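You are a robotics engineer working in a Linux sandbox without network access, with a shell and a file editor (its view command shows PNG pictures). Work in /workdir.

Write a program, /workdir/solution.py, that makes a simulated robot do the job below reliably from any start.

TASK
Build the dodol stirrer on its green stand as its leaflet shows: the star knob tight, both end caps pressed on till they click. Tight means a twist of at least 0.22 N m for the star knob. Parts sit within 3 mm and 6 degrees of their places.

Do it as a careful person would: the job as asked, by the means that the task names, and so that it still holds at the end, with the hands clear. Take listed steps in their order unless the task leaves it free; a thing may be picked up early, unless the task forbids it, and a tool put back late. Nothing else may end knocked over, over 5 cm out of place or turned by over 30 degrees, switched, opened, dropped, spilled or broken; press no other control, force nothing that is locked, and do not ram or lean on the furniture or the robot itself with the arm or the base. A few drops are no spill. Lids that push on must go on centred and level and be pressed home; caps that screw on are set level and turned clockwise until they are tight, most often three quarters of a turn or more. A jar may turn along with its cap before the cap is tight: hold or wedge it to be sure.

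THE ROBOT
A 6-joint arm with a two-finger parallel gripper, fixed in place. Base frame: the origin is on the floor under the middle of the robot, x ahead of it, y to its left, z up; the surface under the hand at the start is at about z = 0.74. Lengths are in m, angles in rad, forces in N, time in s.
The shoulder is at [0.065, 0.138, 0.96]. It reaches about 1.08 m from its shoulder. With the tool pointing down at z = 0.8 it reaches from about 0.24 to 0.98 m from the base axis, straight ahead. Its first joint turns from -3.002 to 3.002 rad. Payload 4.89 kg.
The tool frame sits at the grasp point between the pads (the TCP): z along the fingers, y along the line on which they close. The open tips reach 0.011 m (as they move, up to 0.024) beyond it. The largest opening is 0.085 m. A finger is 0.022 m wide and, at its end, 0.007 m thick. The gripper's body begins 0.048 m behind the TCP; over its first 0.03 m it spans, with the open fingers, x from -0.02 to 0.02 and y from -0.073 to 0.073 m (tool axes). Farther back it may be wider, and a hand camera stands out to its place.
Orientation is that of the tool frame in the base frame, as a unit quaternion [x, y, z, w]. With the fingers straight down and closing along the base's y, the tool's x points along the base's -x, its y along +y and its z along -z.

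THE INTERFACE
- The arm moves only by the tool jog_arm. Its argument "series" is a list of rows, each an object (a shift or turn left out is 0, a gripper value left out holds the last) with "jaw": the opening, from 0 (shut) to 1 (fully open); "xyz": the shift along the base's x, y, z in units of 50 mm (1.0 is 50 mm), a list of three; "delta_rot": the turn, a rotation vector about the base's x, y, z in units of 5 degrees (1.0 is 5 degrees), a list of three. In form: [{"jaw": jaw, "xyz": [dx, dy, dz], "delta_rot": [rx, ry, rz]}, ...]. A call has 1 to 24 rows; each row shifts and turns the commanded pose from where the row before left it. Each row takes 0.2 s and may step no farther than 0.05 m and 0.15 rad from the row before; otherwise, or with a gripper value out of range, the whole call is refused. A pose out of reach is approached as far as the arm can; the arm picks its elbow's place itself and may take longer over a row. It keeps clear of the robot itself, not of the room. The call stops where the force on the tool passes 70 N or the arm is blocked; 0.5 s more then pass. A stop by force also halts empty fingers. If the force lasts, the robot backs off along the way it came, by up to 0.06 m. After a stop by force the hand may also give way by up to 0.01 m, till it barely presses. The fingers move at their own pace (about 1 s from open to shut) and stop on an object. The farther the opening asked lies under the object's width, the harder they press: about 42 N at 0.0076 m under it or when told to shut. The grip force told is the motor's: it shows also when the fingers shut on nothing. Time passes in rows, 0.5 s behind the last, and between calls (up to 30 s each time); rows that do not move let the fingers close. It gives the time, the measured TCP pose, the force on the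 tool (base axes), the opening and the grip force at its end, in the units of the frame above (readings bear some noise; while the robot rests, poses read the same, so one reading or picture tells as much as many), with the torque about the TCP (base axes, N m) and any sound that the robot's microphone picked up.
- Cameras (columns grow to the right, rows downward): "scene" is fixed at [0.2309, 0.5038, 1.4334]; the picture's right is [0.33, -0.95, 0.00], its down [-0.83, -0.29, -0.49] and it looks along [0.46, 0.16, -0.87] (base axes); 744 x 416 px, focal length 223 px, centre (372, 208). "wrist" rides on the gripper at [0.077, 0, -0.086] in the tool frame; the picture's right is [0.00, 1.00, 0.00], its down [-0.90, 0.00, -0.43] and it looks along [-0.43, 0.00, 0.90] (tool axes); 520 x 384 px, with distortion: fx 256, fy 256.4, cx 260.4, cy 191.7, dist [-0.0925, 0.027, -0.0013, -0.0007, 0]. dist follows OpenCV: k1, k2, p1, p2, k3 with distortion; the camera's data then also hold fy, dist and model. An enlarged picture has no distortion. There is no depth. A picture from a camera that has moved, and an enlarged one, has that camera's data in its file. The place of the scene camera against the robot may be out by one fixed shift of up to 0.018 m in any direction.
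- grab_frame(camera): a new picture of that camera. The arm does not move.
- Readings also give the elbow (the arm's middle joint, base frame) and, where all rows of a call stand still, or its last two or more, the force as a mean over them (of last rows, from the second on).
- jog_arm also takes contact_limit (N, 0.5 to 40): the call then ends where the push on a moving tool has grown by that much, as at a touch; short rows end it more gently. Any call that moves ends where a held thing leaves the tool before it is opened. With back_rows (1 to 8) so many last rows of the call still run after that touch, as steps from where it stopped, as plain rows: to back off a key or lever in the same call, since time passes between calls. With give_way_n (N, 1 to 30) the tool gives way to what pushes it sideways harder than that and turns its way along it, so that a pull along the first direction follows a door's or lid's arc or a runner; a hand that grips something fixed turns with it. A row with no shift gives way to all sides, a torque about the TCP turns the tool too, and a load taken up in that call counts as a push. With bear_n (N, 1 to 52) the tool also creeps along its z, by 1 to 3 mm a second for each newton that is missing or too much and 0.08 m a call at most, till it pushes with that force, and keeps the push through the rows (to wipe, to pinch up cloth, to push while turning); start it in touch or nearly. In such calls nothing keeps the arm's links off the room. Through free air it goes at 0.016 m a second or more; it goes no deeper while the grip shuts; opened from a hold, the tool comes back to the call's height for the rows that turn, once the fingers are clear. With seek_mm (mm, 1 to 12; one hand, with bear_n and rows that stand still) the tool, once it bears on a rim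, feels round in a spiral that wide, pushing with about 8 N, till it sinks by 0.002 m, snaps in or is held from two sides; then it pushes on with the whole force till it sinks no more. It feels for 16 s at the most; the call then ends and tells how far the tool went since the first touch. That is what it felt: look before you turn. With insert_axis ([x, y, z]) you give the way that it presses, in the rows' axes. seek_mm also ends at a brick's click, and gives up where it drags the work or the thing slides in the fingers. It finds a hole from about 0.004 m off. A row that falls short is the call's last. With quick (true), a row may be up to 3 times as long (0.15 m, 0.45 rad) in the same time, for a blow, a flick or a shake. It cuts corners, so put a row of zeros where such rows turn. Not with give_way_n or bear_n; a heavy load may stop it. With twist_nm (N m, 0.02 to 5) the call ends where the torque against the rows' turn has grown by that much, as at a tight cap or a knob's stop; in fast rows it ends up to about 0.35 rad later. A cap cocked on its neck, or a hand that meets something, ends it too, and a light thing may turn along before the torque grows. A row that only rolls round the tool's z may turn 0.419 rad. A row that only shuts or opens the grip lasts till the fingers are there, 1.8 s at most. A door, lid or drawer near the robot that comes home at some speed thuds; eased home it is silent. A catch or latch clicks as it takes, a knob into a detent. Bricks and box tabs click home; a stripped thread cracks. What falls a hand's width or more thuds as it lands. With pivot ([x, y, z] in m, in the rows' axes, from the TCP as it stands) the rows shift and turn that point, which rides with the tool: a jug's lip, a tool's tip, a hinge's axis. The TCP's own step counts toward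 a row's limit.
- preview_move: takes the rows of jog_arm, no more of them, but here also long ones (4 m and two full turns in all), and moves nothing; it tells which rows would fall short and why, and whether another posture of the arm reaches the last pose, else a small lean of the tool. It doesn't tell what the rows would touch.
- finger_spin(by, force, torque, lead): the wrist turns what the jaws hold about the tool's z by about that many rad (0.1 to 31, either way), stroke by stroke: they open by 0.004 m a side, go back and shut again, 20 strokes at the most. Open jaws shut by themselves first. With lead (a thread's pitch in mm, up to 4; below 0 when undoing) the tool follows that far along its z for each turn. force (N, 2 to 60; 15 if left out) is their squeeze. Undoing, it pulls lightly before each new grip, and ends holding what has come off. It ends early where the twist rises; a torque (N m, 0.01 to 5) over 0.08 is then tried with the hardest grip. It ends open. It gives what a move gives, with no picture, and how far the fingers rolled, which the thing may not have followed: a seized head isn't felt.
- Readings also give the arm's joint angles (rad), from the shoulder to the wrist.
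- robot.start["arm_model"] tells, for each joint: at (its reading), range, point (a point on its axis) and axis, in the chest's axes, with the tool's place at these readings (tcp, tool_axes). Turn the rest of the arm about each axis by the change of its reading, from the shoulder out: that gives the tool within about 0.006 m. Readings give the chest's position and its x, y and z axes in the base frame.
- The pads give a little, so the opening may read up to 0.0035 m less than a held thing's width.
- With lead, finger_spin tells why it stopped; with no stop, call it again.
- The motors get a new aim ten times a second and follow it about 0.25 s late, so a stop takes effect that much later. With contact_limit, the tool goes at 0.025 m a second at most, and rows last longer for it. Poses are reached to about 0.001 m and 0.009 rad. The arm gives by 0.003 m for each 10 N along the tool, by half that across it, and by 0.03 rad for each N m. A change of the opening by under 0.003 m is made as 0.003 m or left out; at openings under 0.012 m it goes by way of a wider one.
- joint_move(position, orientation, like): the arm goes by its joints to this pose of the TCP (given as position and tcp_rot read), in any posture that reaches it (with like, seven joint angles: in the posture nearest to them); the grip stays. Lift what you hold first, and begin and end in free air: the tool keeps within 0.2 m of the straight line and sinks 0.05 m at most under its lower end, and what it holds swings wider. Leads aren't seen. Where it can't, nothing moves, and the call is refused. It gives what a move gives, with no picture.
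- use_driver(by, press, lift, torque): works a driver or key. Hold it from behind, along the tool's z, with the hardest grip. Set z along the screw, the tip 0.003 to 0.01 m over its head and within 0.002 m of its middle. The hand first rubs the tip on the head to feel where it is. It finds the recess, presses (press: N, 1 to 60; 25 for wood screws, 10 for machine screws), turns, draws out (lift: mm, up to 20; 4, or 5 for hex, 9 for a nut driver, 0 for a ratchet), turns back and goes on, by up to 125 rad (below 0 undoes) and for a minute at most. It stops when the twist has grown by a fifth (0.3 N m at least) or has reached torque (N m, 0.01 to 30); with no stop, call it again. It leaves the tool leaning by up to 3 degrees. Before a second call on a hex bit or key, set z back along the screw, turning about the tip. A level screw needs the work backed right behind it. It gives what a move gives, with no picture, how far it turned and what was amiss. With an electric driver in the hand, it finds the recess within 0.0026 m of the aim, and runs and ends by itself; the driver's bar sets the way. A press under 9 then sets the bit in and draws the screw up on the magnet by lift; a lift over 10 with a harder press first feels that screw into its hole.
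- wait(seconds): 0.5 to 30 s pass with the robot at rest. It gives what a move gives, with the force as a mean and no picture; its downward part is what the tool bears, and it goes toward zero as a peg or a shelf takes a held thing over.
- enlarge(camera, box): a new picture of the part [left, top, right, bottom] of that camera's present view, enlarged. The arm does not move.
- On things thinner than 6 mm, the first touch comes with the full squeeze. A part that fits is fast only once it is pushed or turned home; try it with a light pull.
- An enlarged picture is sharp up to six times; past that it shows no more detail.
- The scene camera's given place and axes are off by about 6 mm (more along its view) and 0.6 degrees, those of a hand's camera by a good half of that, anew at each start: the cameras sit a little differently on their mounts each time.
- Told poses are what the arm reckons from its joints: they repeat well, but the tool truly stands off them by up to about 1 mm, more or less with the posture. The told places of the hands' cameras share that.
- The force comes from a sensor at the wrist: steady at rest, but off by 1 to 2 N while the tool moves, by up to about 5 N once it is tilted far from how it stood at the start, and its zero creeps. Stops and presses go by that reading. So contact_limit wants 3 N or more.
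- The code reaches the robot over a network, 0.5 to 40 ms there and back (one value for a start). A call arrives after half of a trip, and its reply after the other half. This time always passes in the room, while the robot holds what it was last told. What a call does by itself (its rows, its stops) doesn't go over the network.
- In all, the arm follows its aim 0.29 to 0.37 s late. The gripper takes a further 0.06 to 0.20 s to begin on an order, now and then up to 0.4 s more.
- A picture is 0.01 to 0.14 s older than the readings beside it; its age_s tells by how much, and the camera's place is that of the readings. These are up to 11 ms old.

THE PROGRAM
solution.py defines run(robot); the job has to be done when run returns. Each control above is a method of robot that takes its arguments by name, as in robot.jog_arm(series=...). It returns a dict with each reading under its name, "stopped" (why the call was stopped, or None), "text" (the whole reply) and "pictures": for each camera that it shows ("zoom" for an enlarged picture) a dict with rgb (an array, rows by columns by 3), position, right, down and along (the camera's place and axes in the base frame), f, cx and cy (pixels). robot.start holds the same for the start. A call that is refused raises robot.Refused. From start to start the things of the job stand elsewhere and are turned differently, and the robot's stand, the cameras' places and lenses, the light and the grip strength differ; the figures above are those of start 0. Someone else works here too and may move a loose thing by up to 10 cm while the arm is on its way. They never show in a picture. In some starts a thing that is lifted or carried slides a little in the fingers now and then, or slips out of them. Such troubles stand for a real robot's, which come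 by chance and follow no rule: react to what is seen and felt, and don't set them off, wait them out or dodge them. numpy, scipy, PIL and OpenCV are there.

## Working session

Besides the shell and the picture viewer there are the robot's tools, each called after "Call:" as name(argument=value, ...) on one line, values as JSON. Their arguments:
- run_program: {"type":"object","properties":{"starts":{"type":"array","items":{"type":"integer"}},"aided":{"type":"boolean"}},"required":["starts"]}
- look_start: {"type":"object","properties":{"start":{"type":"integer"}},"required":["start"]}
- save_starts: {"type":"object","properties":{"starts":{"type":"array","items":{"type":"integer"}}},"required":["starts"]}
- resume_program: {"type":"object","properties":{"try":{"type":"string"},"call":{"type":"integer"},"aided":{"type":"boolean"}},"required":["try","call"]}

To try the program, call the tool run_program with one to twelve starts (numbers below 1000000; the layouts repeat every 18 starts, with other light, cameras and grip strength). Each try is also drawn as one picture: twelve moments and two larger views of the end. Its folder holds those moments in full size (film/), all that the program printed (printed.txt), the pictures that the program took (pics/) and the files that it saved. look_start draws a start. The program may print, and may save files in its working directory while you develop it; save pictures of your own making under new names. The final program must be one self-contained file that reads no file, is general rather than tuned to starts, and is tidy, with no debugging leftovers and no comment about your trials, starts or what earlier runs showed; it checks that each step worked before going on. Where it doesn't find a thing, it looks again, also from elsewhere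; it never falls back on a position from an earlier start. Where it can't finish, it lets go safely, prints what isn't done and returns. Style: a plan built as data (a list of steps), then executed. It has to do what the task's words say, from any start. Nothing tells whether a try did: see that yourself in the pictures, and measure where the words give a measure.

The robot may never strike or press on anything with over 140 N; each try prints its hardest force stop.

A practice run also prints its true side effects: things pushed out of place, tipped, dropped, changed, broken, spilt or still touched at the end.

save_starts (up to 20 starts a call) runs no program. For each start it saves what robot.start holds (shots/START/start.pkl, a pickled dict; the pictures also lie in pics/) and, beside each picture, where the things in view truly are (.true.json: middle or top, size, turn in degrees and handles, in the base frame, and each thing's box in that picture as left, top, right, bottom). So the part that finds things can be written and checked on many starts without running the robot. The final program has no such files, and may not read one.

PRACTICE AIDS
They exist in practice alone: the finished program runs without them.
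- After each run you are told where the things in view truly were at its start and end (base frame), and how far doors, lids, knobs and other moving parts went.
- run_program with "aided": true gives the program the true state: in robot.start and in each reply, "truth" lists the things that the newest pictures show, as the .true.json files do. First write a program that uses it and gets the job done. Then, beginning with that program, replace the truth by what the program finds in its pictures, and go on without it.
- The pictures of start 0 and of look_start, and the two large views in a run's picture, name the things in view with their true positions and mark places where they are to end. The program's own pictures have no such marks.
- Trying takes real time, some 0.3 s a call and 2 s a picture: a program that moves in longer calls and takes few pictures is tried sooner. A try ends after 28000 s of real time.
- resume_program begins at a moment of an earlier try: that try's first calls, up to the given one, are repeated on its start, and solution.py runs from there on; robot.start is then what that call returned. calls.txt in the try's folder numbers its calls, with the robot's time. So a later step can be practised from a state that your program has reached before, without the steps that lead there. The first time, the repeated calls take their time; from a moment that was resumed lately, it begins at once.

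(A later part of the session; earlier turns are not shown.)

```bash
cd /workdir/dev; sed -n 1,290p p9_work.py
```

```text
from p8_survey import *  # DEV


# ---------------------------------------------------------------- the plan

@dataclasses.dataclass
class Step:
    """One part to fit. Lengths are in mm, angles in degrees from the line that leads from the ring to the post."""
    kind: Kind
    parent: Kind            # what it goes on
    seat: tuple             # its origin in the parent's frame
    entry: float            # how far above its seat it first meets something
    heading: float = 0.0
    follows: tuple = None   # (kind, ratio): it has to turn that much with another part
    rests: float = 0.0      # how far above its seat it comes to rest before it is made fast
    finish: str = None      # what makes it fast
    thing: Thing = None
    done: bool = False


def leaflet_plan():
    return [
        Step(PAN, STAND, (0, 0, 10), 13),
        Step(SHAFT, PAN, (0, 0, 5), 30),
        *(Step(PADDLE, SHAFT, tuple(SLOT_X * bearing(a * DEG) + 2 * EZ), 49, a, (SHAFT, 1)) for a in (0, 120, -120)),
        Step(ARM, STAND, (0, 0, 105), 27),
        Step(KNOB, STAND, (STUD_X, 0, 118.6), 14.5, rests=8, finish='tighten'),
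        Step(BUSH, ARM, (0, 0, 0.5), 57),
        Step(LARGE, SHAFT, (0, 0, 115), 33, 0, (SHAFT, 1)),
        Step(SMALL, ARM, (AXLE_X, 0, 25), 69, 15, (LARGE, -28 / 12)),
        Step(CRANK, SMALL, (0, 0, 44), 24, -75, (SMALL, 1)),
        Step(YELLOW, LARGE, (0, 0, 22), 11, rests=1.3, finish='click'),
        Step(BLUE, ARM, (AXLE_X, 0, 83), 11, rests=1.3, finish='click'),
    ]


# ---------------------------------------------------------------- doing the work

KNOB_TORQUE, KNOB_PITCH = 0.32, 1.25
# How far a pose may be off in turn about and shift along three axes: the tool's for a held thing, else the base's.
AS_TAKEN = np.array([0.006, 0.01, 0.006, 0.002, 0.0005, 0.0002])
SLIDING = np.array([0.01, 0.08, 0.02, 0.003, 0.0005, 0.003])
ON_SEAT = np.array([1e-6, 1e-6, 0.04, 0.001, 0.001, 1e-6])
BOLTED = np.array([1e-6, 1e-6, 0.001, 0.001, 0.001, 1e-6])
SEATED = np.array([0.015, 0.015, 0.06, 0.0005, 0.0005, 0.003])


class Worker:
    def __init__(self, robot, plan):
        self.driver = Driver(robot)
        self.lookout = Lookout(self.driver)
        self.plan = plan
        self.held = self.grip = self.width = None
        self.free_force = np.zeros(3)

    @property
    def room(self):
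        return self.lookout.room

    # ---- where things go

    def step_of(self, kind):
        return next(step for step in self.plan if step.kind is kind)

    def parent_of(self, step):
        return self.room.stand if step.parent is STAND else self.step_of(step.parent).thing

    def seat(self, step):
        """The pose that a step's part is to have, given the parts that are in place."""
        zero = heading(self.room.frame)
        parent = self.room.stand.T if step.parent is STAND else self.pose_of(self.step_of(step.parent))
        turn = step.heading * DEG
        if step.follows:
            leader = self.step_of(step.follows[0])
            turn += step.follows[1] * wrap(heading(self.pose_of(leader)) - zero - leader.heading * DEG)
        return spin(zero + turn, apply(parent, np.array(step.seat) * MM))

    def pose_of(self, step):
        return step.thing.T if step.thing else self.seat(step)

    def to_come(self):
        """The parts that are still to be fitted, as they will stand."""
        return [Thing(step.kind, self.seat(step)) for step in self.plan if not step.thing]

    def stages(self, thing, space):
        """Makers of the places at which a thing may be put down on its way: upright, then lying in one way after another."""
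        kind, room = thing.kind, self.room
        spots = functools.cache(lambda: free_spots(self.lookout.space([thing], self.to_come()), room, kind.shape.radius, 2))

        def upright():
            if kind is not PADDLE:
                return resting_places(kind, space, spots(), np.eye(3))
            return [Place(kind, T, space, 0.05 * drop, drop * MM, entry=49 * MM) for T in room.holders() for drop in (0, 8)
                    if space.ground(apply(T, np.outer([-0.015, 0, 0.015], EX))).max() < TABLE_Z + 12 * MM]

        return [upright] + [lambda R=R: resting_places(kind, space, spots(), R) for R in lying_attitudes(kind, thing.T)]

    def next_hop(self, thing, step, toll, without=()):
        """How to take a thing towards its seat, or with no step to anywhere out of the way: (cost, number of the grip, place)."""
        space = self.lookout.space([thing, *without])
        start, stages = Place(thing.kind, thing.T, space), self.stages(thing, space)
        if step is None:
            return way_to(start, stages[0](), stages[1:], toll)
        goal = Place(step.kind, self.seat(step), space, 0, step.rests * MM, 500 if step.kind is KNOB else 2, step.entry * MM)
        goal.step = step
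        return way_to(start, [goal], stages, toll)

    def in_the_way(self):
        """The loose things that lie where the stirrer will stand, or so near that they could hardly be taken later."""
        pan = self.to_come()[:1]
        footprint, found = Space(self.room, pan), []
        for thing in [thing for thing in self.room.things if thing.loose and thing.kind is not PAN]:
            points = apply(thing.T, thing.kind.shape.cloud()) * [1, 1, 0] + (TABLE_Z + 12 * MM) * EZ
            if np.linalg.norm(points - self.room.frame[:3, 3], axis=1).min() < 0.2:
                now = ease(thing, self.lookout.space([thing]))
                if footprint.gap(points) < 7 or ease(thing, self.lookout.space([thing], pan)) > now + 2:
                    found.append((now, thing))
        return [thing for _, thing in sorted(found, key=lambda entry: entry[0])]

    # ---- taking and carrying

    def load(self):
        return None if self.held is None else apply(self.grip, self.held.kind.shape.cloud(max(4 * MM, self.held.kind.shape.radius / 14)))

    def above(self, tool, space, least, opening):
        """The first pose over a tool pose at which the hand and its load are well clear of everything."""
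        best = -np.inf, moved(tool, least * EZ)
        for rise in least + np.arange(0, 0.2, 0.02):
            T = moved(tool, rise * EZ)
            q = self.driver.arm.joints(T, 0.0)
            if q is not None:
                gap = min(space.hand_gap(T, opening, 12), space.arm_gap(q), 12 if self.held is None else space.gap(apply(T, self.load()), 12))
                best = max(best, (gap, T), key=lambda option: option[0])
                if gap >= 12:
                    break
        return best[1]

    def go_over(self, tool, least, opening=None):
        space = self.lookout.space([self.held])
        T = self.above(tool, space, least, self.driver.width if opening is None else opening)
        if not self.driver.travel(T, space, self.load(), opening):
            raise Trouble('no free way')
        return T

    def withdraw(self):
        """Raises the hand till it, and what it holds, is in free air."""
        tool = self.driver.tool
        T = self.above(tool, self.lookout.space([self.held]), 0.06, self.driver.width)
        start = moved(tool, 20 * MM * (EZ if self.held else way_out(tool)))
        T = moved(T, (start[:3, 3] - tool[:3, 3]) * [1, 1, 0])
        stopped = self.driver.follow(self.driver.line(tool, start, 7 * MM) + self.driver.line(start, T, 20 * MM))
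        if stopped:
            raise Trouble(stopped)

    def pick(self, thing, choose):
        """Takes a thing with the grip that `choose` gives; returns the place that the grip was chosen for."""
        driver, kind = self.driver, thing.kind
        for _ in range(3):
            planned = thing.T
            cost, number, place = choose()
            if number is None:
                raise Blocked(thing)
            grip = grips(kind)[number]
            twin = inv(planned) @ Place(kind, planned, place.space).hold(number)[1]
            note('pick', kind.name, cost, 'w', grip.width / MM, 'slant', grip.slant / DEG, 'to', place.T, place.step is not None)  # LOG
            tool = planned @ twin @ grip.T
            over = self.go_over(tool, 0.08, jaw_room(place.space, tool, grip.width)[1])
            self.lookout.observe(thing)
            tool = nearest_twin(kind, thing.T, planned) @ twin @ grip.T
            if apart(kind, thing.T, planned) < 2.5 * MM and strain(place.space, tool, grip.width) < np.inf:
                break
        else:
            raise Trouble(f'no steady view of the {kind.name}')
        top = apply(thing.T, kind.shape.corners)[:, 2].max() if kind not in (PAN, ARM, CRANK) else 0
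        rise = max(top - apply(tool, Hand.at(grip.width).extremes)[:, 2].min() + 8 * MM, 30 * MM)
        if np.linalg.norm((driver.tool - over)[:3, 3]) > 5 * MM:
            self.go_over(tool, 0.08)
        driver.straight(moved(tool, rise * way_out(tool)), 25 * MM)
        if self.lookout.in_sight(thing) > 0.5:
            self.lookout.observe(thing)
        if apart(kind, thing.T, planned) > 5 * MM:
            raise Trouble(f'the {kind.name} has moved')
        thing.T = nearest_twin(kind, thing.T, planned) @ twin
        tool = thing.T @ grip.T
        driver.straight(moved(tool, rise * way_out(tool)))
        stopped = driver.straight(tool, 5 * MM, contact_limit=8)
        short = (driver.tool[:3, 3] - tool[:3, 3]) @ way_out(tool)
        note('down', bool(stopped), (driver.tool[:3, 3] - tool[:3, 3]) / MM)  # LOG
        if stopped:
            driver.straight(moved(driver.tool, (1.2 * MM if short < 3 * MM else rise) * way_out(tool)))
            if short >= 3 * MM:
                raise Fumbled(thing, 'the fingers met something')
        driver.set_jaws(0.0)
        note('shut', driver.width / MM, driver.reply['grip_force'], reading=True)  # LOG
        if not -(7.5 if kind is KNOB else 4.5) * MM < driver.width - grip.width < 2.5 * MM:
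            self.let_go(grip.width, place.space)
            raise Fumbled(thing, 'the grip was bad')
        self.held, self.width = thing, driver.width
        self.grip = moved(inv(grip.T), (inv(driver.tool) @ tool)[:3, 3] * [1, 0, 1])
        thing.fitted, thing.level, thing.views, thing.mishaps = False, False, [], 0
        self.withdraw()
        return place

    def let_go(self, width, space):
        self.driver.set_jaws(jaw_room(space, moved(self.driver.tool, 2 * MM * EZ), width)[1])
        self.held = None
        self.withdraw()

    def check_hold(self, also=()):
        """Looks at the held thing, and at more points, and finds how it sits in the fingers now. Gives the picture."""
        driver, thing = self.driver, self.held
        kind = thing.kind
        if driver.width < self.width - 5 * MM:
            raise Slipped(f'the {kind.name} slipped out of the fingers')
        view = self.lookout.glance([*apply(driver.tool @ self.grip, kind.shape.corners), *also], 6 * MM)
        tool, expected = view.tool, view.tool @ self.grip
        others = self.room.faces_near(apply(expected, kind.shape.middle), kind.shape.radius, [thing])
        T, support = refine(kind, expected, [view], [1.5, 1, 0.6, 0.45], AS_TAKEN, others, frame=tool)
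        guesses = [moved(turned(expected, turn * DEG * tool[:3, 1], tool[:3, 3]), -slide * MM * way_out(tool))
                   for turn in (0, 7, -7, 15, -15) for slide in (0, 4, 8)]
        guesses += [guess @ spin(turn * DEG) for guess in guesses[:3] for turn in (5, -5) if kind in (SHAFT, SMALL)]
        slid, better = best_fit(kind, guesses, [view], [3, 2, 1.2, 0.7, 0.45], SLIDING, others, tool)
        note('hold', kind.name, support, motion(tool, expected, T), 'or', better, motion(tool, expected, slid), driver.width / MM, view=view, show=[(kind, T), (kind, slid)], truth=(kind, T))  # LOG
        thing.T = slid if better > support + 0.1 else T
        self.grip = inv(tool) @ thing.T
        if max(support, better) < 0.25:
            raise Trouble(f'the {kind.name} does not sit right in the fingers')
        return view

    # ---- putting down and fitting

    def put(self, place):
        """Brings the held thing to a place and lets it go there."""
        thing, step = self.held, place.step
        self.check_hold()
        lifted = lambda T: moved(T, (place.drop + MM) * EZ) @ inv(self.grip)
        twin = inv(place.T) @ min(twins(thing.kind, place.T), key=lambda T: strain(place.space, lifted(T), self.width))
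        parent = self.parent_of(step) if step else self.room.one(BOARD) if place.entry else self.room.stand
        from_parent = inv(parent.T) @ place.T
        goal = lambda: (self.seat(step) if step else parent.T @ from_parent) @ twin
        self.go_over(goal() @ inv(self.grip), place.entry + 0.035)
        if place.entry:
            self.insert(goal, place, parent)
        else:
            self.line_up(goal, place, None)
            if self.lower(goal(), place.drop) > place.drop + 5 * MM:
                raise Trouble(f'something is in the way of the {thing.kind.name}')
        if step and thing.kind is KNOB:
            self.start_thread(goal())
        if step and thing.kind in (LARGE, SMALL, CRANK):
            self.turn_home(step)
        self.driver.relax(self.free_force)
        thing.T = moved(goal() @ inv(twin), (place.drop if step else 0) * EZ)
        self.let_go(self.width, place.space)
        if step:
            self.verify(step, thing)
        else:
            self.lookout.observe(thing)

    def insert(self, goal, place, parent):
        """Lowers the held thing into its opening. Where it misses or jams, it is lifted and lined up anew."""
        inside = place.entry - 4 * MM
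        for attempt in range(4):
            if attempt:
                self.driver.relax(self.free_force)
                self.carry(moved(goal(), (place.entry + 0.02) * EZ), 6 * MM)
            self.line_up(goal, place, parent)
            height = self.lower(goal(), place.drop)
            if height > inside and attempt:
                height = self.seek(goal())
            if height < inside:
                height = self.work_in(goal(), place.drop, height)
            if height < (place.drop + 2 * MM if attempt < 2 else inside):
                return
        raise Trouble(f'the {self.held.kind.name} does not go into its place')

    def carry(self, T, step, **options):
        """Moves the held thing straight to a pose."""
        return self.driver.straight(T @ inv(self.grip), step, **options)

    def line_up(self, goal, place, parent):
        """Brings the held thing just over its goal, looking at it and at what it goes on along the way."""
        for rise in (0.02, 0.004):
            mouth = apply(goal(), self.held.kind.shape.corners * [1, 1, 0]) + place.entry * EZ
            view = self.check_hold([*mouth, *(mouth - 0.02 * EZ)] if parent else ())
            if parent:
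                self.locate(parent, view, place.step and place.step.follows)
            over = moved(goal(), (max(place.entry, place.drop) + rise) * EZ)
            if rise > 0.01:
                self.carry(over, 10 * MM)
```

```bash
cd /workdir/dev; sed -n 291,600p p9_work.py
```

```text
                self.free_force = self.driver.feel()
            else:
                self.carry(over, 10 * MM, contact_limit=10)

    def locate(self, thing, view, turning=False):
        """Fits the place and heading of a thing that stands at a known height, and may be free to turn, to a picture."""
        others = self.room.faces_round(thing)
        T, support = refine(thing.kind, thing.T, [view], [1.5, 1, 0.6, 0.45], BOLTED if thing.kind in (STAND, ARM) else ON_SEAT, others)
        if turning and thing.kind is not ARM:
            guesses = [thing.T @ spin(turn * DEG) for turn in (0, 3, -3, 6, -6, 10, -10, 14, -14)]
            spun, better = best_fit(thing.kind, guesses, [view], [2, 1.2, 0.7, 0.45], ON_SEAT, others)
            T, support = (spun, better) if better > support + 0.08 else (T, support)
        note('parent', thing.kind.name, support, motion(thing.T, thing.T, T), view=view, show=[(thing.kind, T)] + ([(self.held.kind, self.held.T)] if self.held else []), truth=(thing.kind, T))  # LOG
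        if support > 0.3:
            thing.T = T

    def height_over(self, T):
        return (self.driver.tool @ self.grip)[2, 3] - T[2, 3]

    def lower(self, T, drop):
        """Lowers the held thing till it stands on something; gives its height over a pose."""
        stopped = self.carry(moved(T, (drop - 1.5 * MM) * EZ), 3 * MM, contact_limit=7)
        note('lower', bool(stopped), ((self.driver.tool @ self.grip)[:3, 3] - T[:3, 3]) / MM, reading=True)  # LOG
        return self.height_over(T)

    def seek(self, T):
        """Feels for the opening that the held thing has missed."""
        self.driver.follow([self.driver.tool] * 2, bear_n=12, seek_mm=3, insert_axis=[0, 0, -1])
        note('seek', self.driver.reply['stopped'], ((self.driver.tool @ self.grip)[:3, 3] - T[:3, 3]) / MM, reading=True)  # LOG
        return self.height_over(T)

    def work_in(self, T, drop, height):
        """Bears on the held thing, twisting and rocking it a little, till it is down."""
        driver, kind = self.driver, self.held.kind
        phases = np.linspace(0, 2 * np.pi, 21)[1:]
        for push, twist, rock in ((6, 3, 0), (8, 8, 0.6), (8, 4, 1.2), (18, 8, 0.6)):
            if height < drop + 1.8 * MM:
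                break
            twist = min(twist, 1.5) if kind in (PADDLE, ARM) else twist
            pivot = apply(driver.tool @ self.grip, (STUD_X * MM if kind is ARM else 0, 0, 0))
            sways = np.c_[rock * np.sin(2 * phases), rock * np.sin(3 * phases), twist * np.sin(phases)] * DEG
            driver.bear([turned(driver.tool, sway, pivot) for sway in sways], push)
            height = self.height_over(T)
            note('work', push, driver.reply['stopped'], ((driver.tool @ self.grip)[:3, 3] - T[:3, 3]) / MM, reading=True)  # LOG
            driver.relax(self.free_force)
        return height

    def turn_about(self, point, angle):
        """Tool poses for a turn about an upright axis."""
        count = int(abs(angle) / self.driver.TURN) + 1
        return [turned(self.driver.tool, angle * k / count * EZ, point) for k in range(1, count + 1)]

    def turn_home(self, step):
        """Turns a seated wheel, and with it the drive, to stand as in the leaflet."""
        seat = self.seat(step)
        error = wrap(heading(seat) - heading(self.room.frame) - step.heading * DEG)
        note('home', error / DEG)  # LOG
        if abs(error) > DEG:
            self.driver.relax(self.free_force)
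            self.driver.follow(self.turn_about(seat[:3, 3], -error), twist_nm=0.4)
            for thing in self.room.all(SHAFT) + self.room.all(PADDLE) if step.kind is LARGE else ():
                thing.T = turned(thing.T, -error * EZ, seat[:3, 3])

    def start_thread(self, T):
        """Gives the held knob its first turn without letting go, and tries it with a light pull."""
        driver = self.driver
        low, high = driver.arm.limits[5] + [0.3, -0.3]
        for push in (6, 10, 14):
            driver.bear([driver.tool] * 3 + self.turn_about(T[:3, 3], driver.joints[5] - low), push)
            note('back', self.height_over(T) / MM, driver.reply['stopped'], driver.joints[5], reading=True)  # LOG
            driver.bear(self.turn_about(T[:3, 3], driver.joints[5] - high), push)
            note('forth', self.height_over(T) / MM, driver.reply['stopped'], driver.joints[5], reading=True)  # LOG
            driver.relax(self.free_force)
            pull = (self.free_force - driver.feel(2.5 * MM * EZ))[2]
            note('pull', pull, self.height_over(T) / MM)  # LOG
            if pull > 3:
                return
        raise Trouble('the star knob does not take the thread')

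    def verify(self, step, thing):
        """Looks whether a part that was let go sits in its place; only then does it count as fitted. Gives how high it sits."""
        kind, expected, others = thing.kind, thing.T, self.room.faces_round(thing)
        if kind is PAN:
            self.lookout.view_of(thing)
        view = self.lookout.glance(apply(expected, kind.shape.corners))
        likely = self.lookout.by_handles(expected, view, others) if kind is PAN else expected

        def fit(rises, turns):
            turns = (0,) if kind is PAN or not kind.fold else turns
            guesses = [moved(likely @ spin(turn * DEG), rise * MM * EZ) for rise in rises for turn in turns]
            return best_fit(kind, guesses, [view], [2.5, 1.5, 0.9, 0.55], SEATED, others)

        T, support = fit((0, 4, 9), range(0, 60, 10) if kind is KNOB else (0, 4, -4, 8, -8, 13, -13))
        if support < 0.55:
            period = 360 / (kind.fold or 1)
            further = fit((0,), wrap(np.arange(0, period, 5), period)), fit(np.arange(12, step.entry + 5, 4), (0, 8, -8))
            T, support = max((T, support + 0.04), *further, key=lambda entry: entry[1])
        high, turn = T[2, 3] - expected[2, 3], wrap(heading(T) - heading(expected))
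        note('verify', kind.name, support, motion(expected, expected, T), view=view, show=[(kind, T)], truth=(kind, T))  # LOG
        askew = kind in (PAN, SHAFT) and abs(turn) > 3 * DEG
        thing.sure = support > 0.38
        thing.fitted = thing.sure and (kind is KNOB or not (high > 2.7 * MM or tilt(T) > 4 * DEG or askew))
        step.thing = thing if thing.fitted else None
        if not thing.sure:
            raise Lost(f'the {kind.name} is not to be seen in its place')
        if thing.fitted:
            thing.T = expected @ spin(turn if kind.fold else 0)
            self.locate(thing, view)
        else:
            thing.T, thing.views = T, [view]
            self.lookout.tell_arms_apart(thing)
        return high

    # ---- making fast

    def upright_hand(self, point, opening, space):
        """The best pose with the fingers straight down and their tips at a point."""
        poses = [pose(tool_facing(azimuth, 0), point + tip_reach(opening) * EZ) for azimuth in np.arange(0, 360, 15) * DEG]
        costs = [strain(space, T, opening) + 0.1 * angle_between(T, self.driver.tool) for T in poses]
        return poses[int(np.argmin(costs))]

    def tighten(self, step):
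        """Screws the knob down till the twist is reached, and looks whether it is down."""
        driver, knob, width = self.driver, step.thing, 39 * MM
        space = self.lookout.space([knob])
        tool = self.upright_hand(apply(knob.T, 9 * MM * EZ), width, space)
        self.go_over(tool, 0.05, width + 2 * JAW_CLEARANCE)
        if driver.straight(tool, 8 * MM, contact_limit=10):
            raise Trouble('the fingers met something at the star knob')
        for _ in range(6):
            stopped = driver.call('finger_spin', by=25, force=25, torque=KNOB_TORQUE, lead=KNOB_PITCH)
            note('spin', (driver.tool[2, 3] - tool[2, 3]) / MM, stopped, reading=True)  # LOG
            if stopped:
                break
        self.let_go(width + JAW_CLEARANCE, space)
        knob.T = self.seat(step)
        if self.verify(step, knob) > 2.7 * MM or 'torque' not in (stopped or ''):
            raise Trouble('the star knob is not tight')

    def click(self, step):
        """Presses a cap home with the shut fingertips, harder and harder till it is heard to snap."""
        driver, cap = self.driver, step.thing
        top = apply(cap.T, cap.kind.shape.corners)[:, 2].max()
        tool = self.upright_hand(np.r_[cap.T[:2, 3], top], 0.0, self.lookout.space([cap, self.parent_of(step)]))
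        self.go_over(tool, 0.03, 0.0)
        driver.straight(moved(tool, 6 * MM * EZ), 15 * MM)
        free = driver.feel()
        driver.straight(moved(tool, -3 * MM * EZ), 3 * MM, contact_limit=5)
        for push in (18, 27, 36, 45, 52):
            if self.snapped():
                break
            driver.bear([driver.tool] * 6, push)
            note('press', push, (driver.tool[:3, 3] - tool[:3, 3]) / MM, driver.sounds[-1:], reading=True)  # LOG
        driver.relax(free)
        self.withdraw()
        if not self.snapped():
            self.verify(step, cap)
            raise Trouble(f'the {cap.kind.name} has not clicked')
        cap.T = self.seat(step)

    def snapped(self):
        """Whether the last thing heard of the cap in hand was that it went on."""
        return [sound for sound in self.driver.sounds if sound != 'thud'][-1:] in (['snap'], ['click'])

    # ---- the steps

    def move(self, thing, step, depth=0):
        """Takes a thing to its seat, changing grip as often as need be; with no step, only out of the way."""
        for hops in range(5):
            try:
                place = self.pick(thing, lambda: self.next_hop(thing, step, 2 + 2 * hops))
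            except Blocked:
                self.make_room(thing, step, depth)
                continue
            self.put(place)
            if step is None or step.thing:
                return
        raise Trouble(f'the {thing.kind.name} does not get to its place')

    def make_room(self, thing, step, depth):
        """Moves away a loose neighbour that keeps the hand from a thing."""
        near = [other for other in self.room.things if other.loose and other is not thing]
        near.sort(key=lambda other: np.linalg.norm(other.middle - thing.middle) - other.kind.shape.radius)
        for count in (1, 2, 3) if depth < 2 else ():
            for others in itertools.combinations(near[:4], count):
                if self.next_hop(thing, step, 2, others)[1] is not None:
                    return self.move(others[0], None, depth + 1)
        raise Trouble(f'no way to take the {thing.kind.name}')

    def do(self, step):
        """Fits a step's part and makes it fast."""
        if not step.thing:
            for _ in range(12 if step.kind is PAN else 0):
                things = self.in_the_way()
                if not things:
                    break
                self.move(things[0], None)
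            things = [thing for thing in self.room.all(step.kind) if thing.loose]
            if not things:
                raise Lost(f'the {step.kind.name} is not to be found')
            self.driver.sounds.clear()
            self.move(min(things, key=lambda thing: ease(thing, self.lookout.space([thing])) + 3 * tilt(thing.T) + thing.mishaps), step)
        if step.finish:
            getattr(self, step.finish)(step)
        step.done = True

    def persist(self, step, attempts=6):
        """Does a step. After each trouble the hand is emptied and the table looked over."""
        for attempts_left in reversed(range(attempts)):
            try:
                if attempts_left < attempts - 1:
                    self.lookout.take_stock()
                return self.do(step)
            except Trouble as trouble:
                note('TROUBLE', step.kind.name, trouble)  # LOG
                self.free_hand(step)
                if not attempts_left:
                    raise

    def set_down(self):
        """Lowers whatever is in the fingers onto a free spot of the table, by feel."""
        driver, thing = self.driver, self.held
        space = self.lookout.space([thing])
        self.withdraw()
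        for spot in free_spots(self.lookout.space([thing], self.to_come()), self.room, thing.kind.shape.radius + 0.03, 3):
            points = apply(driver.tool, np.r_[self.load(), Hand.at(self.width).extremes])
            way = spot - apply(driver.tool @ self.grip, thing.kind.shape.middle)
            tool = moved(driver.tool, np.r_[way[:2], TABLE_Z - points[:, 2].min()])
            q = driver.arm.joints(tool)
            if q is not None and space.arm_gap(q) > 4:
                self.go_over(tool, 0.06)
                break
        driver.straight(moved(driver.tool, (TABLE_Z - driver.tool[2, 3]) * EZ), 4 * MM, contact_limit=6)

    def free_hand(self, step):
        """Gets the hand empty and into free air. A part that was lost over its seat may have dropped onto it."""
        driver, thing = self.driver, self.held
        for _ in range(3):
            with contextlib.suppress(Trouble):
                driver.feel()
                if thing and driver.width > 2 * MM:
                    self.set_down()
                break
        with contextlib.suppress(Trouble):
            if thing:
                thing.T, thing.sure, self.held = driver.tool @ self.grip, False, None
                driver.set_jaws(min(max(driver.width, self.width) + JAW_CLEARANCE, FULL_OPENING))
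            self.withdraw()
            if thing and thing.kind is step.kind and np.linalg.norm((thing.T - self.seat(step))[:2, 3]) < 15 * MM:
                thing.T = moved(self.seat(step), step.rests * MM * EZ)
                self.verify(step, thing)


class Fumbled(Trouble):
    """A thing could not be taken as it seemed to lie."""

    def __init__(self, thing, why):
        super().__init__(f'{why} at the {thing.kind.name}')
        thing.sure, thing.mishaps = False, thing.mishaps + 1


class Blocked(Trouble):
    """There is no room for the hand at a thing."""


def run(robot):
    plan = leaflet_plan()
    worker = Worker(robot, plan)
    begin(worker)  # LOG
    try:
        worker.lookout.first_look()
        for step in plan:
            worker.persist(step)
    except Trouble as trouble:
        print(f'Stopped: {trouble}. Not done:', ', '.join(step.kind.name for step in plan if not step.done))
    finish(worker)  # LOG
```

```bash
cd /workdir/dev; cat p8_survey.py; cat devlog.py; cat rs.py
```

```text
from p7_grips import *  # DEV


# ---------------------------------------------------------------- keeping track of the things

class Lost(Trouble):
    """A thing isn't where it was thought to be."""


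INVENTORY = [(BOARD, 1), (PAN, 1), (ARM, 1), (LARGE, 1), (SMALL, 1), (BUSH, 1), (YELLOW, 1), (BLUE, 1), (KNOB, 1),
             (PADDLE, 3), (CRANK, 1), (SHAFT, 1)]
# Points of the table to look at, in the stand's frame, each with the direction to look from; a round for each attempt.
SURVEY = [[((0.28, -0.24), 90), ((0.3, 0.08), 90), ((-0.03, 0.02), 90), ((-0.15, -0.25), 90)],
          [((0.4, 0.15), 30), ((0.42, -0.2), 0), ((0.1, -0.1), 180), ((-0.32, 0.05), 130), ((-0.25, -0.3), 180)]]
NEARBY = np.array([0.1, 0.1, 0.15, 0.006, 0.006, 0.002])
ON_SPOT = np.array([0.005] * 3 + [0.0005] * 3)
TURNING = np.array([1e-6, 1e-6, 0.03, 1e-6, 1e-6, 1e-6])


class Lookout:
    """Moves the hand's camera about and keeps the room's model true to what the cameras show."""

    def __init__(self, driver):
        self.driver = driver
        self.room = None

    def space(self, without=(), besides=()):
        return Space(self.room, [*self.room.but(*without), *besides], self.driver.arm, self.room.unseen_height)

    def find_stand(self):
        """Finds the stand in the scene camera's picture, swinging the arm out of the way if need be."""
        driver, nothing = self.driver, Room(None, [])
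        for swing_by in (0, 0.5, -1.0):
            if swing_by:
                high = driver.arm.tool_pose(driver.joints + swing_by * np.eye(6)[0])
                driver.straight(moved(high, max(TABLE_Z + 0.38 - high[2, 3], 0) * EZ))
            view = driver.enlarge('scene', [0, 0, driver.scene.width, driver.scene.height])
            for score, T in find(STAND, [view], nothing, table_grid(shift(z=TABLE_Z), (-1.05, 1.05), (-1.05, 1.05))):
                return spin(heading(T), (*T[:2, 3], TABLE_Z)), view
        raise Trouble('the stand is not to be seen')

    def in_sight(self, thing, tool=None):
        """The share of a thing's outline that the hand's camera shows from a tool pose."""
        eye = self.driver.eye('wrist', tool)
        wide = Eye(eye.told, 4 * eye.f, 9000, 9000, source=eye.source)
        points = apply(inv(eye.camera) @ thing.T, outline(thing.kind.shape, thing.T, wide, count=60)[1])
        faces = np.r_[self.driver.hand_in_view(), apply(inv(eye.camera), self.room.faces_round(thing))]
        return (eye.inside(eye.pixels(points)) & ~covered(points, faces)).sum() / max(len(points), 1)

    def view_from(self, point, distance, azimuth, slant=0, suits=lambda tool: True):
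        """Brings the camera to a pose near the one asked from which it sees a point; tells whether there is one."""
        space, arm = self.space(), self.driver.arm
        changes = itertools.product((1, 0.85, 1.2), (0, 12, 24, 36, -12), (0, 20, -20, 40, -40, 70, -70))
        for scale, pitch, turn in sorted(changes, key=lambda c: 100 * abs(1 - c[0]) + abs(c[1]) + 0.5 * abs(c[2])):
            T = viewpoint(point, scale * distance, heading(self.room.frame) + (azimuth + turn) * DEG, (slant + pitch) * DEG)
            q = arm.joints(T)
            if q is not None and min(space.arm_gap(q), space.hand_gap(T, self.driver.width, 15)) >= 12:
                if suits(T) and self.driver.travel(T, space):
                    return True
        return False

    def view_of(self, thing, sides=(90, 0, 180)):
        """Brings the camera to where it sees a thing well, from one of some sides; gives the side."""
        outwards = (np.arctan2(*(thing.middle - self.driver.arm.base)[1::-1]) - heading(self.room.frame)) / DEG
        for share, side in itertools.product((0.75, 0.5, 0), sides):
            if self.view_from(thing.middle, 0.32 + 0.5 * thing.kind.shape.radius, outwards + side, 0,
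                              lambda tool: self.in_sight(thing, tool) >= share):
                return side
        return None

    def sweep_table(self, stops):
        """Wide pictures of the table from both cameras."""
        driver, frame, views = self.driver, self.room.frame, []
        lens = driver.eye('wrist')
        for point, azimuth in stops:
            if self.view_from(apply(frame, (*point, 0)), 0.52, azimuth):
                views.append(driver.panorama('wrist', np.array([0, 0, lens.width, 0.65 * lens.height]), 2.9))
        pixels = driver.scene.project(apply(frame, list(itertools.product((-0.3, 0.6), (-0.42, 0.28), (0, 0.1)))))
        return views + [driver.panorama('scene', np.r_[pixels.min(0), pixels.max(0)], 3.0)]

    def first_look(self):
        """Finds the stand, the walls and all the parts, and learns how the cameras sit."""
        driver, cameras = self.driver, self.driver.cameras
        rough, first_view = self.find_stand()
        stand = Thing(STAND, rough)
        room = self.room = Room(stand, [stand])
        views = self.sweep_table(SURVEY[0])
        for camera in cameras.values():
            camera.table = table_tone([view for view in views if view.source is camera], room.frame)
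        room.things.append(Thing(LEAFLET, find_leaflet(views, room.frame)))
        for azimuth in (180, 90, 0, -50):
            if self.view_from(apply(room.frame, 0.05 * EX), 0.38, azimuth):
                views.append(driver.close_up('wrist', apply(rough, STAND.shape.corners)))
        near = [view for view in views if view.source is cameras['wrist']]
        room.things = [stand]
        _, T = sighting(STAND, stand.middle, near, Room(None, []), 'upright', 0.04)
        stand.T = spin(heading(T), (*T[:2, 3], TABLE_Z))
        calibrate([stand], near, [cameras['wrist']], [6, 4, 3, 2, 1.5, 1, 0.7], room)
        cameras['scene'].mount = inv(first_view.told) @ stand.T @ inv(rough) @ first_view.told
        calibrate([stand], views, list(cameras.values()), [4, 3, 2, 1], room)
        room.things.append(Thing(LEAFLET, find_leaflet(views, room.frame)))
        room.side = table_edge(views, room.frame, (0.42, 0.75), (-0.42, 0.3))
        room.back = table_edge(views, room.frame @ spin(np.pi / 2), (0.22, 0.5), (-0.5, -0.28))
        self.search(views, INVENTORY[:3], [])
        marks = [thing for thing in room.things if thing.kind is STAND or thing.level]
        calibrate(marks, views, list(cameras.values()), [3, 2, 1.5, 1, 0.7, 0.5], room)
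        stand.views = near
        self.take_stock(views)

    def missing(self):
        return [(kind, count - len(self.room.all(kind))) for kind, count in INVENTORY if len(self.room.all(kind)) < count]

    def search(self, views, wanted, refuted):
        room = self.room
        region = table_grid(room.frame, (-0.6, room.side + 0.02), (-0.47, room.back))
        for kind, count in wanted:
            for score, T in find(kind, views, room, region, count, [thing.T for thing in refuted if thing.kind is kind]):
                thing = Thing(kind, T, views)
                room.things.append(thing)
                self.settle(thing)
                note('found', kind.name, score, thing)  # LOG

    def doubtful(self):
        return [thing for thing in self.room.things if thing.loose and not thing.sure]

    def take_stock(self, views=()):
        """Makes sure of the loose things and finds the missing ones, from further viewpoints if need be."""
        room, refuted = self.room, []
        room.unseen_height = UNSEEN_HEIGHT
        views = list(views) or self.sweep_table(SURVEY[0])
        for thing in room.things:
            thing.sure = thing.sure and thing.loose and self.still_there(thing, views)
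        for stops in [[], [], *SURVEY[1:], [], []]:
            if self.missing() and stops:
                views += self.sweep_table(stops)
            self.search(views, self.missing(), refuted)
            while self.doubtful():
                thing = min(self.doubtful(), key=lambda thing: np.linalg.norm(thing.middle - self.driver.tool[:3, 3]))
                if not self.confirm(thing, views):
                    room.things.remove(thing)
                    refuted.append(thing)
        for thing in sorted(refuted, key=lambda thing: -thing.score):
            alone = all(np.linalg.norm(other.middle - thing.middle) > 8 * MM for other in room.all(thing.kind))
            if thing.score > 0.42 and alone and thing.kind in dict(self.missing()):
                room.things.append(thing)
        room.unseen_height = 0.0
        snapshot(self, views)  # LOG

    def still_there(self, thing, views):
        T, support = refine(thing.kind, thing.T, views, [2, 1, 0.8], NEARBY, self.room.faces_round(thing))
        return support > 0.45 and apart(thing.kind, T, thing.T) < 3 * MM

    def confirm(self, thing, views):
        """Takes a closer look at what seems to be a thing, from a second side if the first leaves doubt."""
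        kind, room = thing.kind, self.room
        close, sides, thing.score = [], [90, 0, 180], 0.45
        while len(close) < 2 and (side := self.view_of(thing, sides)) is not None:
            sides.remove(side)
            close.append(self.glance(apply(thing.T, kind.shape.corners), 15 * MM))
            others = room.faces_round(thing)
            T, support = refine(kind, thing.T, close, [3, 2, 1.2, 0.8], FREE, others)
            if kind is PAN:
                T, support = refine(kind, self.by_handles(T, close[-1], others), close, [1.2, 0.8], FREE, others)
            score = credibility(kind, T, support, close, others)
            for which in ('resting', 'any') if kind is not PAN else ():
                if score < 0.65:
                    elsewhere = Room(room.stand, room.but(thing))
                    score, T = max((score, T), sighting(kind, thing.middle, close, elsewhere, which), key=lambda entry: entry[0])
            note('confirm', kind.name, score, support, view=close[-1], show=[(kind, T)])  # LOG
            thing.score = score - 0.08 * thing.mishaps
            if score > 0.42:
                thing.views = close + [view for view in views if refine(kind, T, [view], [1.5, 0.8], ON_SPOT, others, 120)[1] > 0.4]
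                thing.T = refine(kind, T, thing.views, [1.5, 1, 0.6], FREE, others)[0]
                self.settle(thing)
                self.tell_arms_apart(thing)
            thing.sure = thing.score > (0.65 if len(close) == 1 else 0.55)
            if thing.sure or score < 0.2:
                break
        if close and thing.score > 0.42:
            self.tell_ends_apart(thing, close[-1])
            note('   now', thing, truth=thing)  # LOG
        views += close
        return thing.sure

    def tell_ends_apart(self, thing, view):
        """Looks at the ends of a cap and turns its frame over if need be: only its underside has a hole."""
        if thing.kind not in (YELLOW, BLUE):
            return
        T, others = thing.T, self.room.faces_round(thing)
        ends, right = [T, turned(T, np.pi * T[:3, 0], thing.middle)], 0.0
        along = (np.arctan2(T[1, 2], T[0, 2]) - heading(self.room.frame)) / DEG
        for azimuth in (None, along, along + 180):
            if abs(right) > 0.3:
                break
            if azimuth is not None:
                if not self.view_from(thing.middle, 0.32, azimuth, 24):
                    continue
                view = self.glance(apply(T, thing.kind.shape.corners))
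            facing = T[:3, 2] @ unit(view.camera[:3, 3] - thing.middle)
            hole = ends[int(facing > 0)]
            if abs(facing) > 0.35 and len(outline(CAP_HOLE.shape, hole, view, others)[0]) > 0.6 * len(outline(CAP_HOLE.shape, hole, view)[0]):
                support = refine(CAP_HOLE, hole, [view], [1, 0.6, 0.4], 2 * ON_SPOT, others)[1]
                note('hole', support, facing, view=view, show=[(CAP_HOLE, hole)])  # LOG
                right -= np.sign(facing) * (support - 0.45)
                thing.views = thing.views + [view]
        thing.T = refine(thing.kind, ends[int(right < 0)], thing.views, [1.5, 1, 0.6], FREE, others)[0]
        self.settle(thing)

    @staticmethod
    def by_handles(T, view, others):
        """The pan's pose, turned to where a view shows the most of its handles."""
        others = np.r_[others, apply(T, Shape(pan_bowl()).faces)]
        fits = [refine(HANDLES, T @ spin(turn), [view], [3, 1.5, 0.9], TURNING, others, 120) for turn in np.arange(-90, 90, 3) * DEG]
        return max(fits, key=lambda fit: (fit[1] - 0.15) * len(outline(HANDLES.shape, fit[0], view, others, 1000)[0]))[0]

    def tell_arms_apart(self, thing):
        """Turns the shaft's frame to the one arm of the three that is in line with its square."""
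        if thing.kind is SHAFT:
            view = self.glance(apply(thing.T, SQUARE.shape.corners))
            poses = [thing.T @ spin(k * 120 * DEG) for k in range(3)]
            fits = [refine(SQUARE, T, [view], [1.5, 0.8, 0.4, 0.25], np.array([0.02] * 3 + [0.002] * 3)) for T in poses]
            k = int(np.argmax([support for _, support in fits]))
            note('square', [support for _, support in fits], view=view, show=[(SQUARE, fits[k][0])])  # LOG
            thing.T = poses[k]

    def settle(self, thing):
        """Where a thing is about to lie flat on what is under it, or stands in a holder, makes its pose exactly that."""
        kind, room = thing.kind, self.room
        down = -thing.T[2, :3]
        turns = [spin(a)[:3, :3] for a in np.arange(0, 2 * np.pi, 2 * np.pi / (kind.fold or 360))]
        flat = max((turn @ -R[2] for R in rests(kind) for turn in turns), key=lambda way: way @ down)
        off = np.arccos(np.clip(flat @ down, -1, 1))
        T = turned(thing.T, swing(thing.T[:3, :3] @ flat, -EZ), thing.middle)
        points = apply(T, kind.shape.corners)
        feet = points[points[:, 2] < points[:, 2].min() + 0.6 * MM]
        ground = Space(room, room.but(thing)).ground(feet + 0.08 * (feet.mean(0) - feet))
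        level = min(TABLE_Z + np.array([0, 8, 10, 15]) * MM, key=lambda z: abs(z - np.median(ground)))
        even = np.abs(ground - level).max() < 0.7 * MM
        slack = max(2.5 * MM / kind.shape.radius, 2 * DEG) if even else 0.5 * MM / kind.shape.radius
        thing.level = kind is BOARD or off < slack and abs(feet[0, 2] - level) < (7 if even else 1.5) * MM
        T[2, 3] += (TABLE_Z if kind is BOARD else level) - points[:, 2].min()
        if kind is PADDLE and tilt(thing.T) < 30 * DEG:
            thing.level = False
            for holder in [holder for holder in room.holders() if apart(kind, thing.T, holder) < 10 * MM]:
                T, thing.level = nearest_twin(kind, holder, thing.T), True
        if thing.level:
            thing.T = refine(kind, T, thing.views[-3:] if thing.sure else thing.views, [2, 1, 0.6], ON_LEVEL, room.faces_round(thing))[0]

    def glance(self, points, margin=8 * MM):
        return self.driver.close_up('wrist', (np.asarray(points)[:, None] + margin * sphere(8)).reshape(-1, 3))

    def observe(self, thing):
        """Takes a picture of a loose thing, from where the hand is if it shows there, and fits its pose anew."""
        kind, others = thing.kind, self.room.faces_round(thing)
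        if self.in_sight(thing) < 0.45:
            self.view_of(thing)
        view = self.glance(apply(thing.T, kind.shape.corners))
        T, support = refine(kind, thing.T, [view], [4, 2.5, 1.5, 0.9, 0.6], NEARBY, others)
        score = credibility(kind, T, support, [view], others)
        note('observe', kind.name, support, score, apart(kind, T, thing.T) / MM, view=view, show=[(kind, T)])  # LOG
        if score < 0.36:
            thing.sure = False
            raise Lost(f'the {kind.name} is not where it was seen')
        thing.views = (thing.views if apart(kind, T, thing.T) < 4 * MM else []) + [view]
        thing.T = refine(kind, T, thing.views, [1.2, 0.8, 0.5], FREE, others)[0]
        self.settle(thing)
        note('   now', thing, truth=thing)  # LOG
# development logging, pasted into the development build only
import json as _json, os as _os, pickle as _pickle, time as _time
_S = {'n': 0, 'w': None, 't0': _time.time(), 'trouble': 0}


def _fmt(x):
    if isinstance(x, Thing):
        x = x.T, getattr(x, 'level', None)
        return _fmt(x[0]) + (' level' if x[1] else '')
    if isinstance(x, np.ndarray) and x.shape == (4, 4):
        room = _S['w'].room
        L = inv(room.frame) @ x
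        return '<%.1f %.1f %.1f h%.1f t%.1f>' % (*L[:3, 3] / MM, heading(L) / DEG, tilt(L) / DEG)
    if isinstance(x, (np.ndarray, list, tuple)):
        return '[' + ' '.join(_fmt(v) for v in x) + ']'
    if isinstance(x, (float, np.floating)):
        return '%.2g' % x if 0.01 <= abs(x) < 1 else '%.1f' % x
    return str(x)


def _draw(view, show):
    im = cv2.resize(view.rgb[:, :, ::-1], None, fx=2, fy=2, interpolation=cv2.INTER_CUBIC) if view.width < 800 else view.rgb[:, :, ::-1].copy()
    s = im.shape[1] / view.width
    for k, (kind, T) in enumerate(show):
        for u in view.project(apply(T, outline(kind.shape, T, view, count=300)[1])):
            cv2.circle(im, tuple(((u + 0.5) * s - 0.5).round().astype(int).tolist()), 1, (0, 255, 255) if k % 2 == 0 else (255, 0, 255), -1)
    return im


def _pack(view):
    return dict(jpg=cv2.imencode('.jpg', view.rgb, [1, 97, cv2.IMWRITE_JPEG_SAMPLING_FACTOR, cv2.IMWRITE_JPEG_SAMPLING_FACTOR_444])[1], told=view.told, f=view.f, centre=view.centre,
                hidden=view.hidden.astype(np.float32), cam=[k for k, c in _S['w'].driver.cameras.items() if c is view.source][0], tool=getattr(view, 'tool', None))


def _state():
    w = _S['w']
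    return dict(things=[(t.kind.name, t.T, t.fitted, t.level, t is w.held) for t in w.room.things], side=w.room.side, back=w.room.back, grip=w.grip, reply={k: v for k, v in w.driver.reply.items() if k not in ('pictures', 'truth')}, truth=_S.get('truth'),
                cams={k: (c.mount, c.table) for k, c in w.driver.cameras.items()})


def motion(frame, A, B):
    D = inv(frame) @ B @ inv(A) @ frame
    return '(%.1f %.1f %.1f | %.1f %.1f %.1f)' % (*D[:3, 3] / MM, *rotvec(D) / DEG)


_NAMES = {'pan': 'stirrer pan', 'paddle': 'stirrer paddle'}


def _truth(kind, T):
    entries = [t for t in _S.get('truth') or [] if t['name'] == _NAMES.get(kind.name, kind.name) and 'centre' in t]
    if not entries:
        return ''
    c = apply(T, (kind.shape.corners.min(0) + kind.shape.corners.max(0)) / 2)
    t = min(entries, key=lambda t: np.linalg.norm(c - t['centre']))
    e = _S['w'].room.frame[:3, :3].T @ (c - t['centre']) / MM
    yaw = wrap(np.arctan2(T[1, 0], T[0, 0]) - t['yaw'] * DEG, 2 * np.pi / (1 if kind is SHAFT else kind.fold or 1e9)) / DEG
    return ' ERR %.0f %.0f %.0f y%.0f t%.0f' % (*e, yaw, tilt(T) / DEG - t['tilt'])


class _Spy:
    def __init__(self, robot):
        self._robot, self.start, self.Refused = robot, robot.start, robot.Refused

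    def __getattr__(self, name):
        def call(**kw):
            reply = getattr(self._robot, name)(**kw)
            if reply.get('truth'):
                _S['truth'] = reply['truth']
            extra = {k: v for k, v in reply.items() if k not in _USUAL}
            if name != 'enlarge' and extra:
                _S['extra'] = extra
                if any('sound' in k or 'hear' in k or 'mic' in k for k in extra):
                    with open('log.txt', 'a') as f:
                        f.write('%4d SOUND %s\n' % (reply['time_s'], reply.get('heard')))
            with open('replies.txt', 'a') as f:
                if name != 'enlarge':
                    f.write('%s %s\n   %s\n' % (name, {k: (len(v) if k == 'series' else v) for k, v in kw.items()}, reply['text'].replace('\n', ' | ')))
            return reply
        return call


_USUAL = {'position', 'tcp_rot', 'wrist_force', 'mean force', 'torque', 'grip_width', 'grip_force', 'joint angles', 'stopped', 'text', 'time_s', 'pictures', 'truth', 'elbow', 'chest position', 'chest axes'}


def note(*args, view=None, show=(), truth=None, reading=False):
    w = _S['w']
    tag = ''
    if reading:
        r = w.driver.reply
        args += ('F', list(np.round(r['wrist_force'], 1)), 'M', r['torque'], 'w', r['grip_width'] / MM)
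    if truth is not None:
        args += (_truth(*((truth.kind, truth.T) if isinstance(truth, Thing) else truth)),)
    if view is not None:
        _S['n'] += 1
        tag = ' #%d' % _S['n']
        im = _draw(view, show)
        cv2.putText(im, '%d %s %s' % (_S['n'], args[0], args[1]), (8, 30), 0, 1, (0, 0, 255), 2)
        cv2.imwrite('dbg/%03d.jpg' % _S['n'], im)
        _pickle.dump(dict(_state(), view=_pack(view), show=[(k.name, T) for k, T in show], args=_fmt(list(args))), open('dbg/%03d.pkl' % _S['n'], 'wb'))
    if args[0] == 'TROUBLE':
        _S['trouble'] += 1
        _pickle.dump(_state(), open('dbg/trouble%d.pkl' % _S['trouble'], 'wb'))
    with open('log.txt', 'a') as f:
        f.write('%4d %s%s\n' % (w.driver.reply['time_s'], ' '.join(_fmt(a) for a in args).replace('\n', ' | '), tag))


def snapshot(lookout, views):
    _S['n'] += 1
    _pickle.dump(dict(_state(), views=[_pack(v) for v in views]), open('dbg/stock%03d.pkl' % _S['n'], 'wb'))
    m = lookout.driver.cameras['wrist'].mount
    note('stock', _S['n'], 'missing', [k.name for k, _ in lookout.missing()], 'mount', rotvec(m) / DEG, m[:3, 3] / MM, 'walls', lookout.room.side * 1000, lookout.room.back * 1000)


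def begin(worker):
    _os.makedirs('dbg', exist_ok=True)
    _S['w'] = worker
    worker.driver.robot = _Spy(worker.driver.robot)
    _pickle.dump({k: v for k, v in worker.driver.robot.start.items()}, open('dbg/start.pkl', 'wb'))


def finish(worker):
    note('END')
    _pickle.dump(_state(), open('dbg/end.pkl', 'wb'))
    import resource
    print('sim %d s, real %d s, cpu %d s, %d MB, troubles %d' % (worker.driver.reply['time_s'], _time.time() - _S['t0'], _time.process_time(), resource.getrusage(0).ru_maxrss // 1024, _S['trouble']))
"""restores a worker from a debug pickle (development only)"""
import pickle,glob,sys,time
from measure import draw
from sheet import sheet
import p8_survey,p9_work
from p9_work import *
for m in (p8_survey,p9_work): m.note=lambda *a,**k:None; m.motion=lambda *a:0; m.snapshot=lambda *a:None
KINDS={k.name:k for k in (STAND,BOARD,LEAFLET,PAN,SHAFT,PADDLE,ARM,KNOB,BUSH,LARGE,SMALL,CRANK,YELLOW,BLUE,SQUARE)}
class R: pass
def unpack(d,w):
    rgb=cv2.imdecode(d['jpg'],1); t=d['told']
    v=View(dict(rgb=rgb,right=t[:3,0],down=t[:3,1],along=t[:3,2],position=t[:3,3],f=d['f'],cx=d['centre'][0]+0.5,cy=d['centre'][1]+0.5),w.driver.cameras[d['cam']])
    v.hidden=d['hidden'].astype(float); v.tool=d['tool']; return v
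def restore(run,name):
    run=glob.glob('/workdir/runs/'+run+'*')[0]
    name='%03d'%name if isinstance(name,int) else name
    D=pickle.load(open(f'{run}/dbg/{name}.pkl','rb')); r=R(); r.start=pickle.load(open(f'{run}/dbg/start.pkl','rb'))
    w=Worker(r,leaflet_plan()); w.driver.reply=D['reply']
    for k,(m,t) in D['cams'].items(): w.driver.cameras[k].mount=m; w.driver.cameras[k].table=t
    things=[]
    for n,T,fitted,level,held in D['things']:
        th=Thing(KINDS[n],T); th.fitted,th.level,th.sure=fitted,level,True; things.append(th)
        if held: w.held=th; w.grip=D['grip']; w.width=w.driver.width
    room=w.lookout.room=Room(things[0],things); room.side,room.back,room.unseen_height=D['side'],D['back'],0
    for s in w.plan:
        c=[t for t in things if t.fitted and t.kind is s.kind and apart(s.kind,t.T,w.seat(s))<0.02 or t.fitted and t.kind is s.kind and s.kind is not PADDLE]
        if c: s.thing=c[0]
    w.D=D; w.view=unpack(D['view'],w) if 'view' in D else None; w.views=[unpack(v,w) for v in D.get('views',[])]
    w.show=[(KINDS[n],T) for n,T in D.get('show',[])]
    return w
def L(w,T):
    T=inv(w.room.frame)@T; return '<%.1f %.1f %.1f h%.1f t%.1f>'%(*T[:3,3]/MM,heading(T)/DEG,tilt(T)/DEG)
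```

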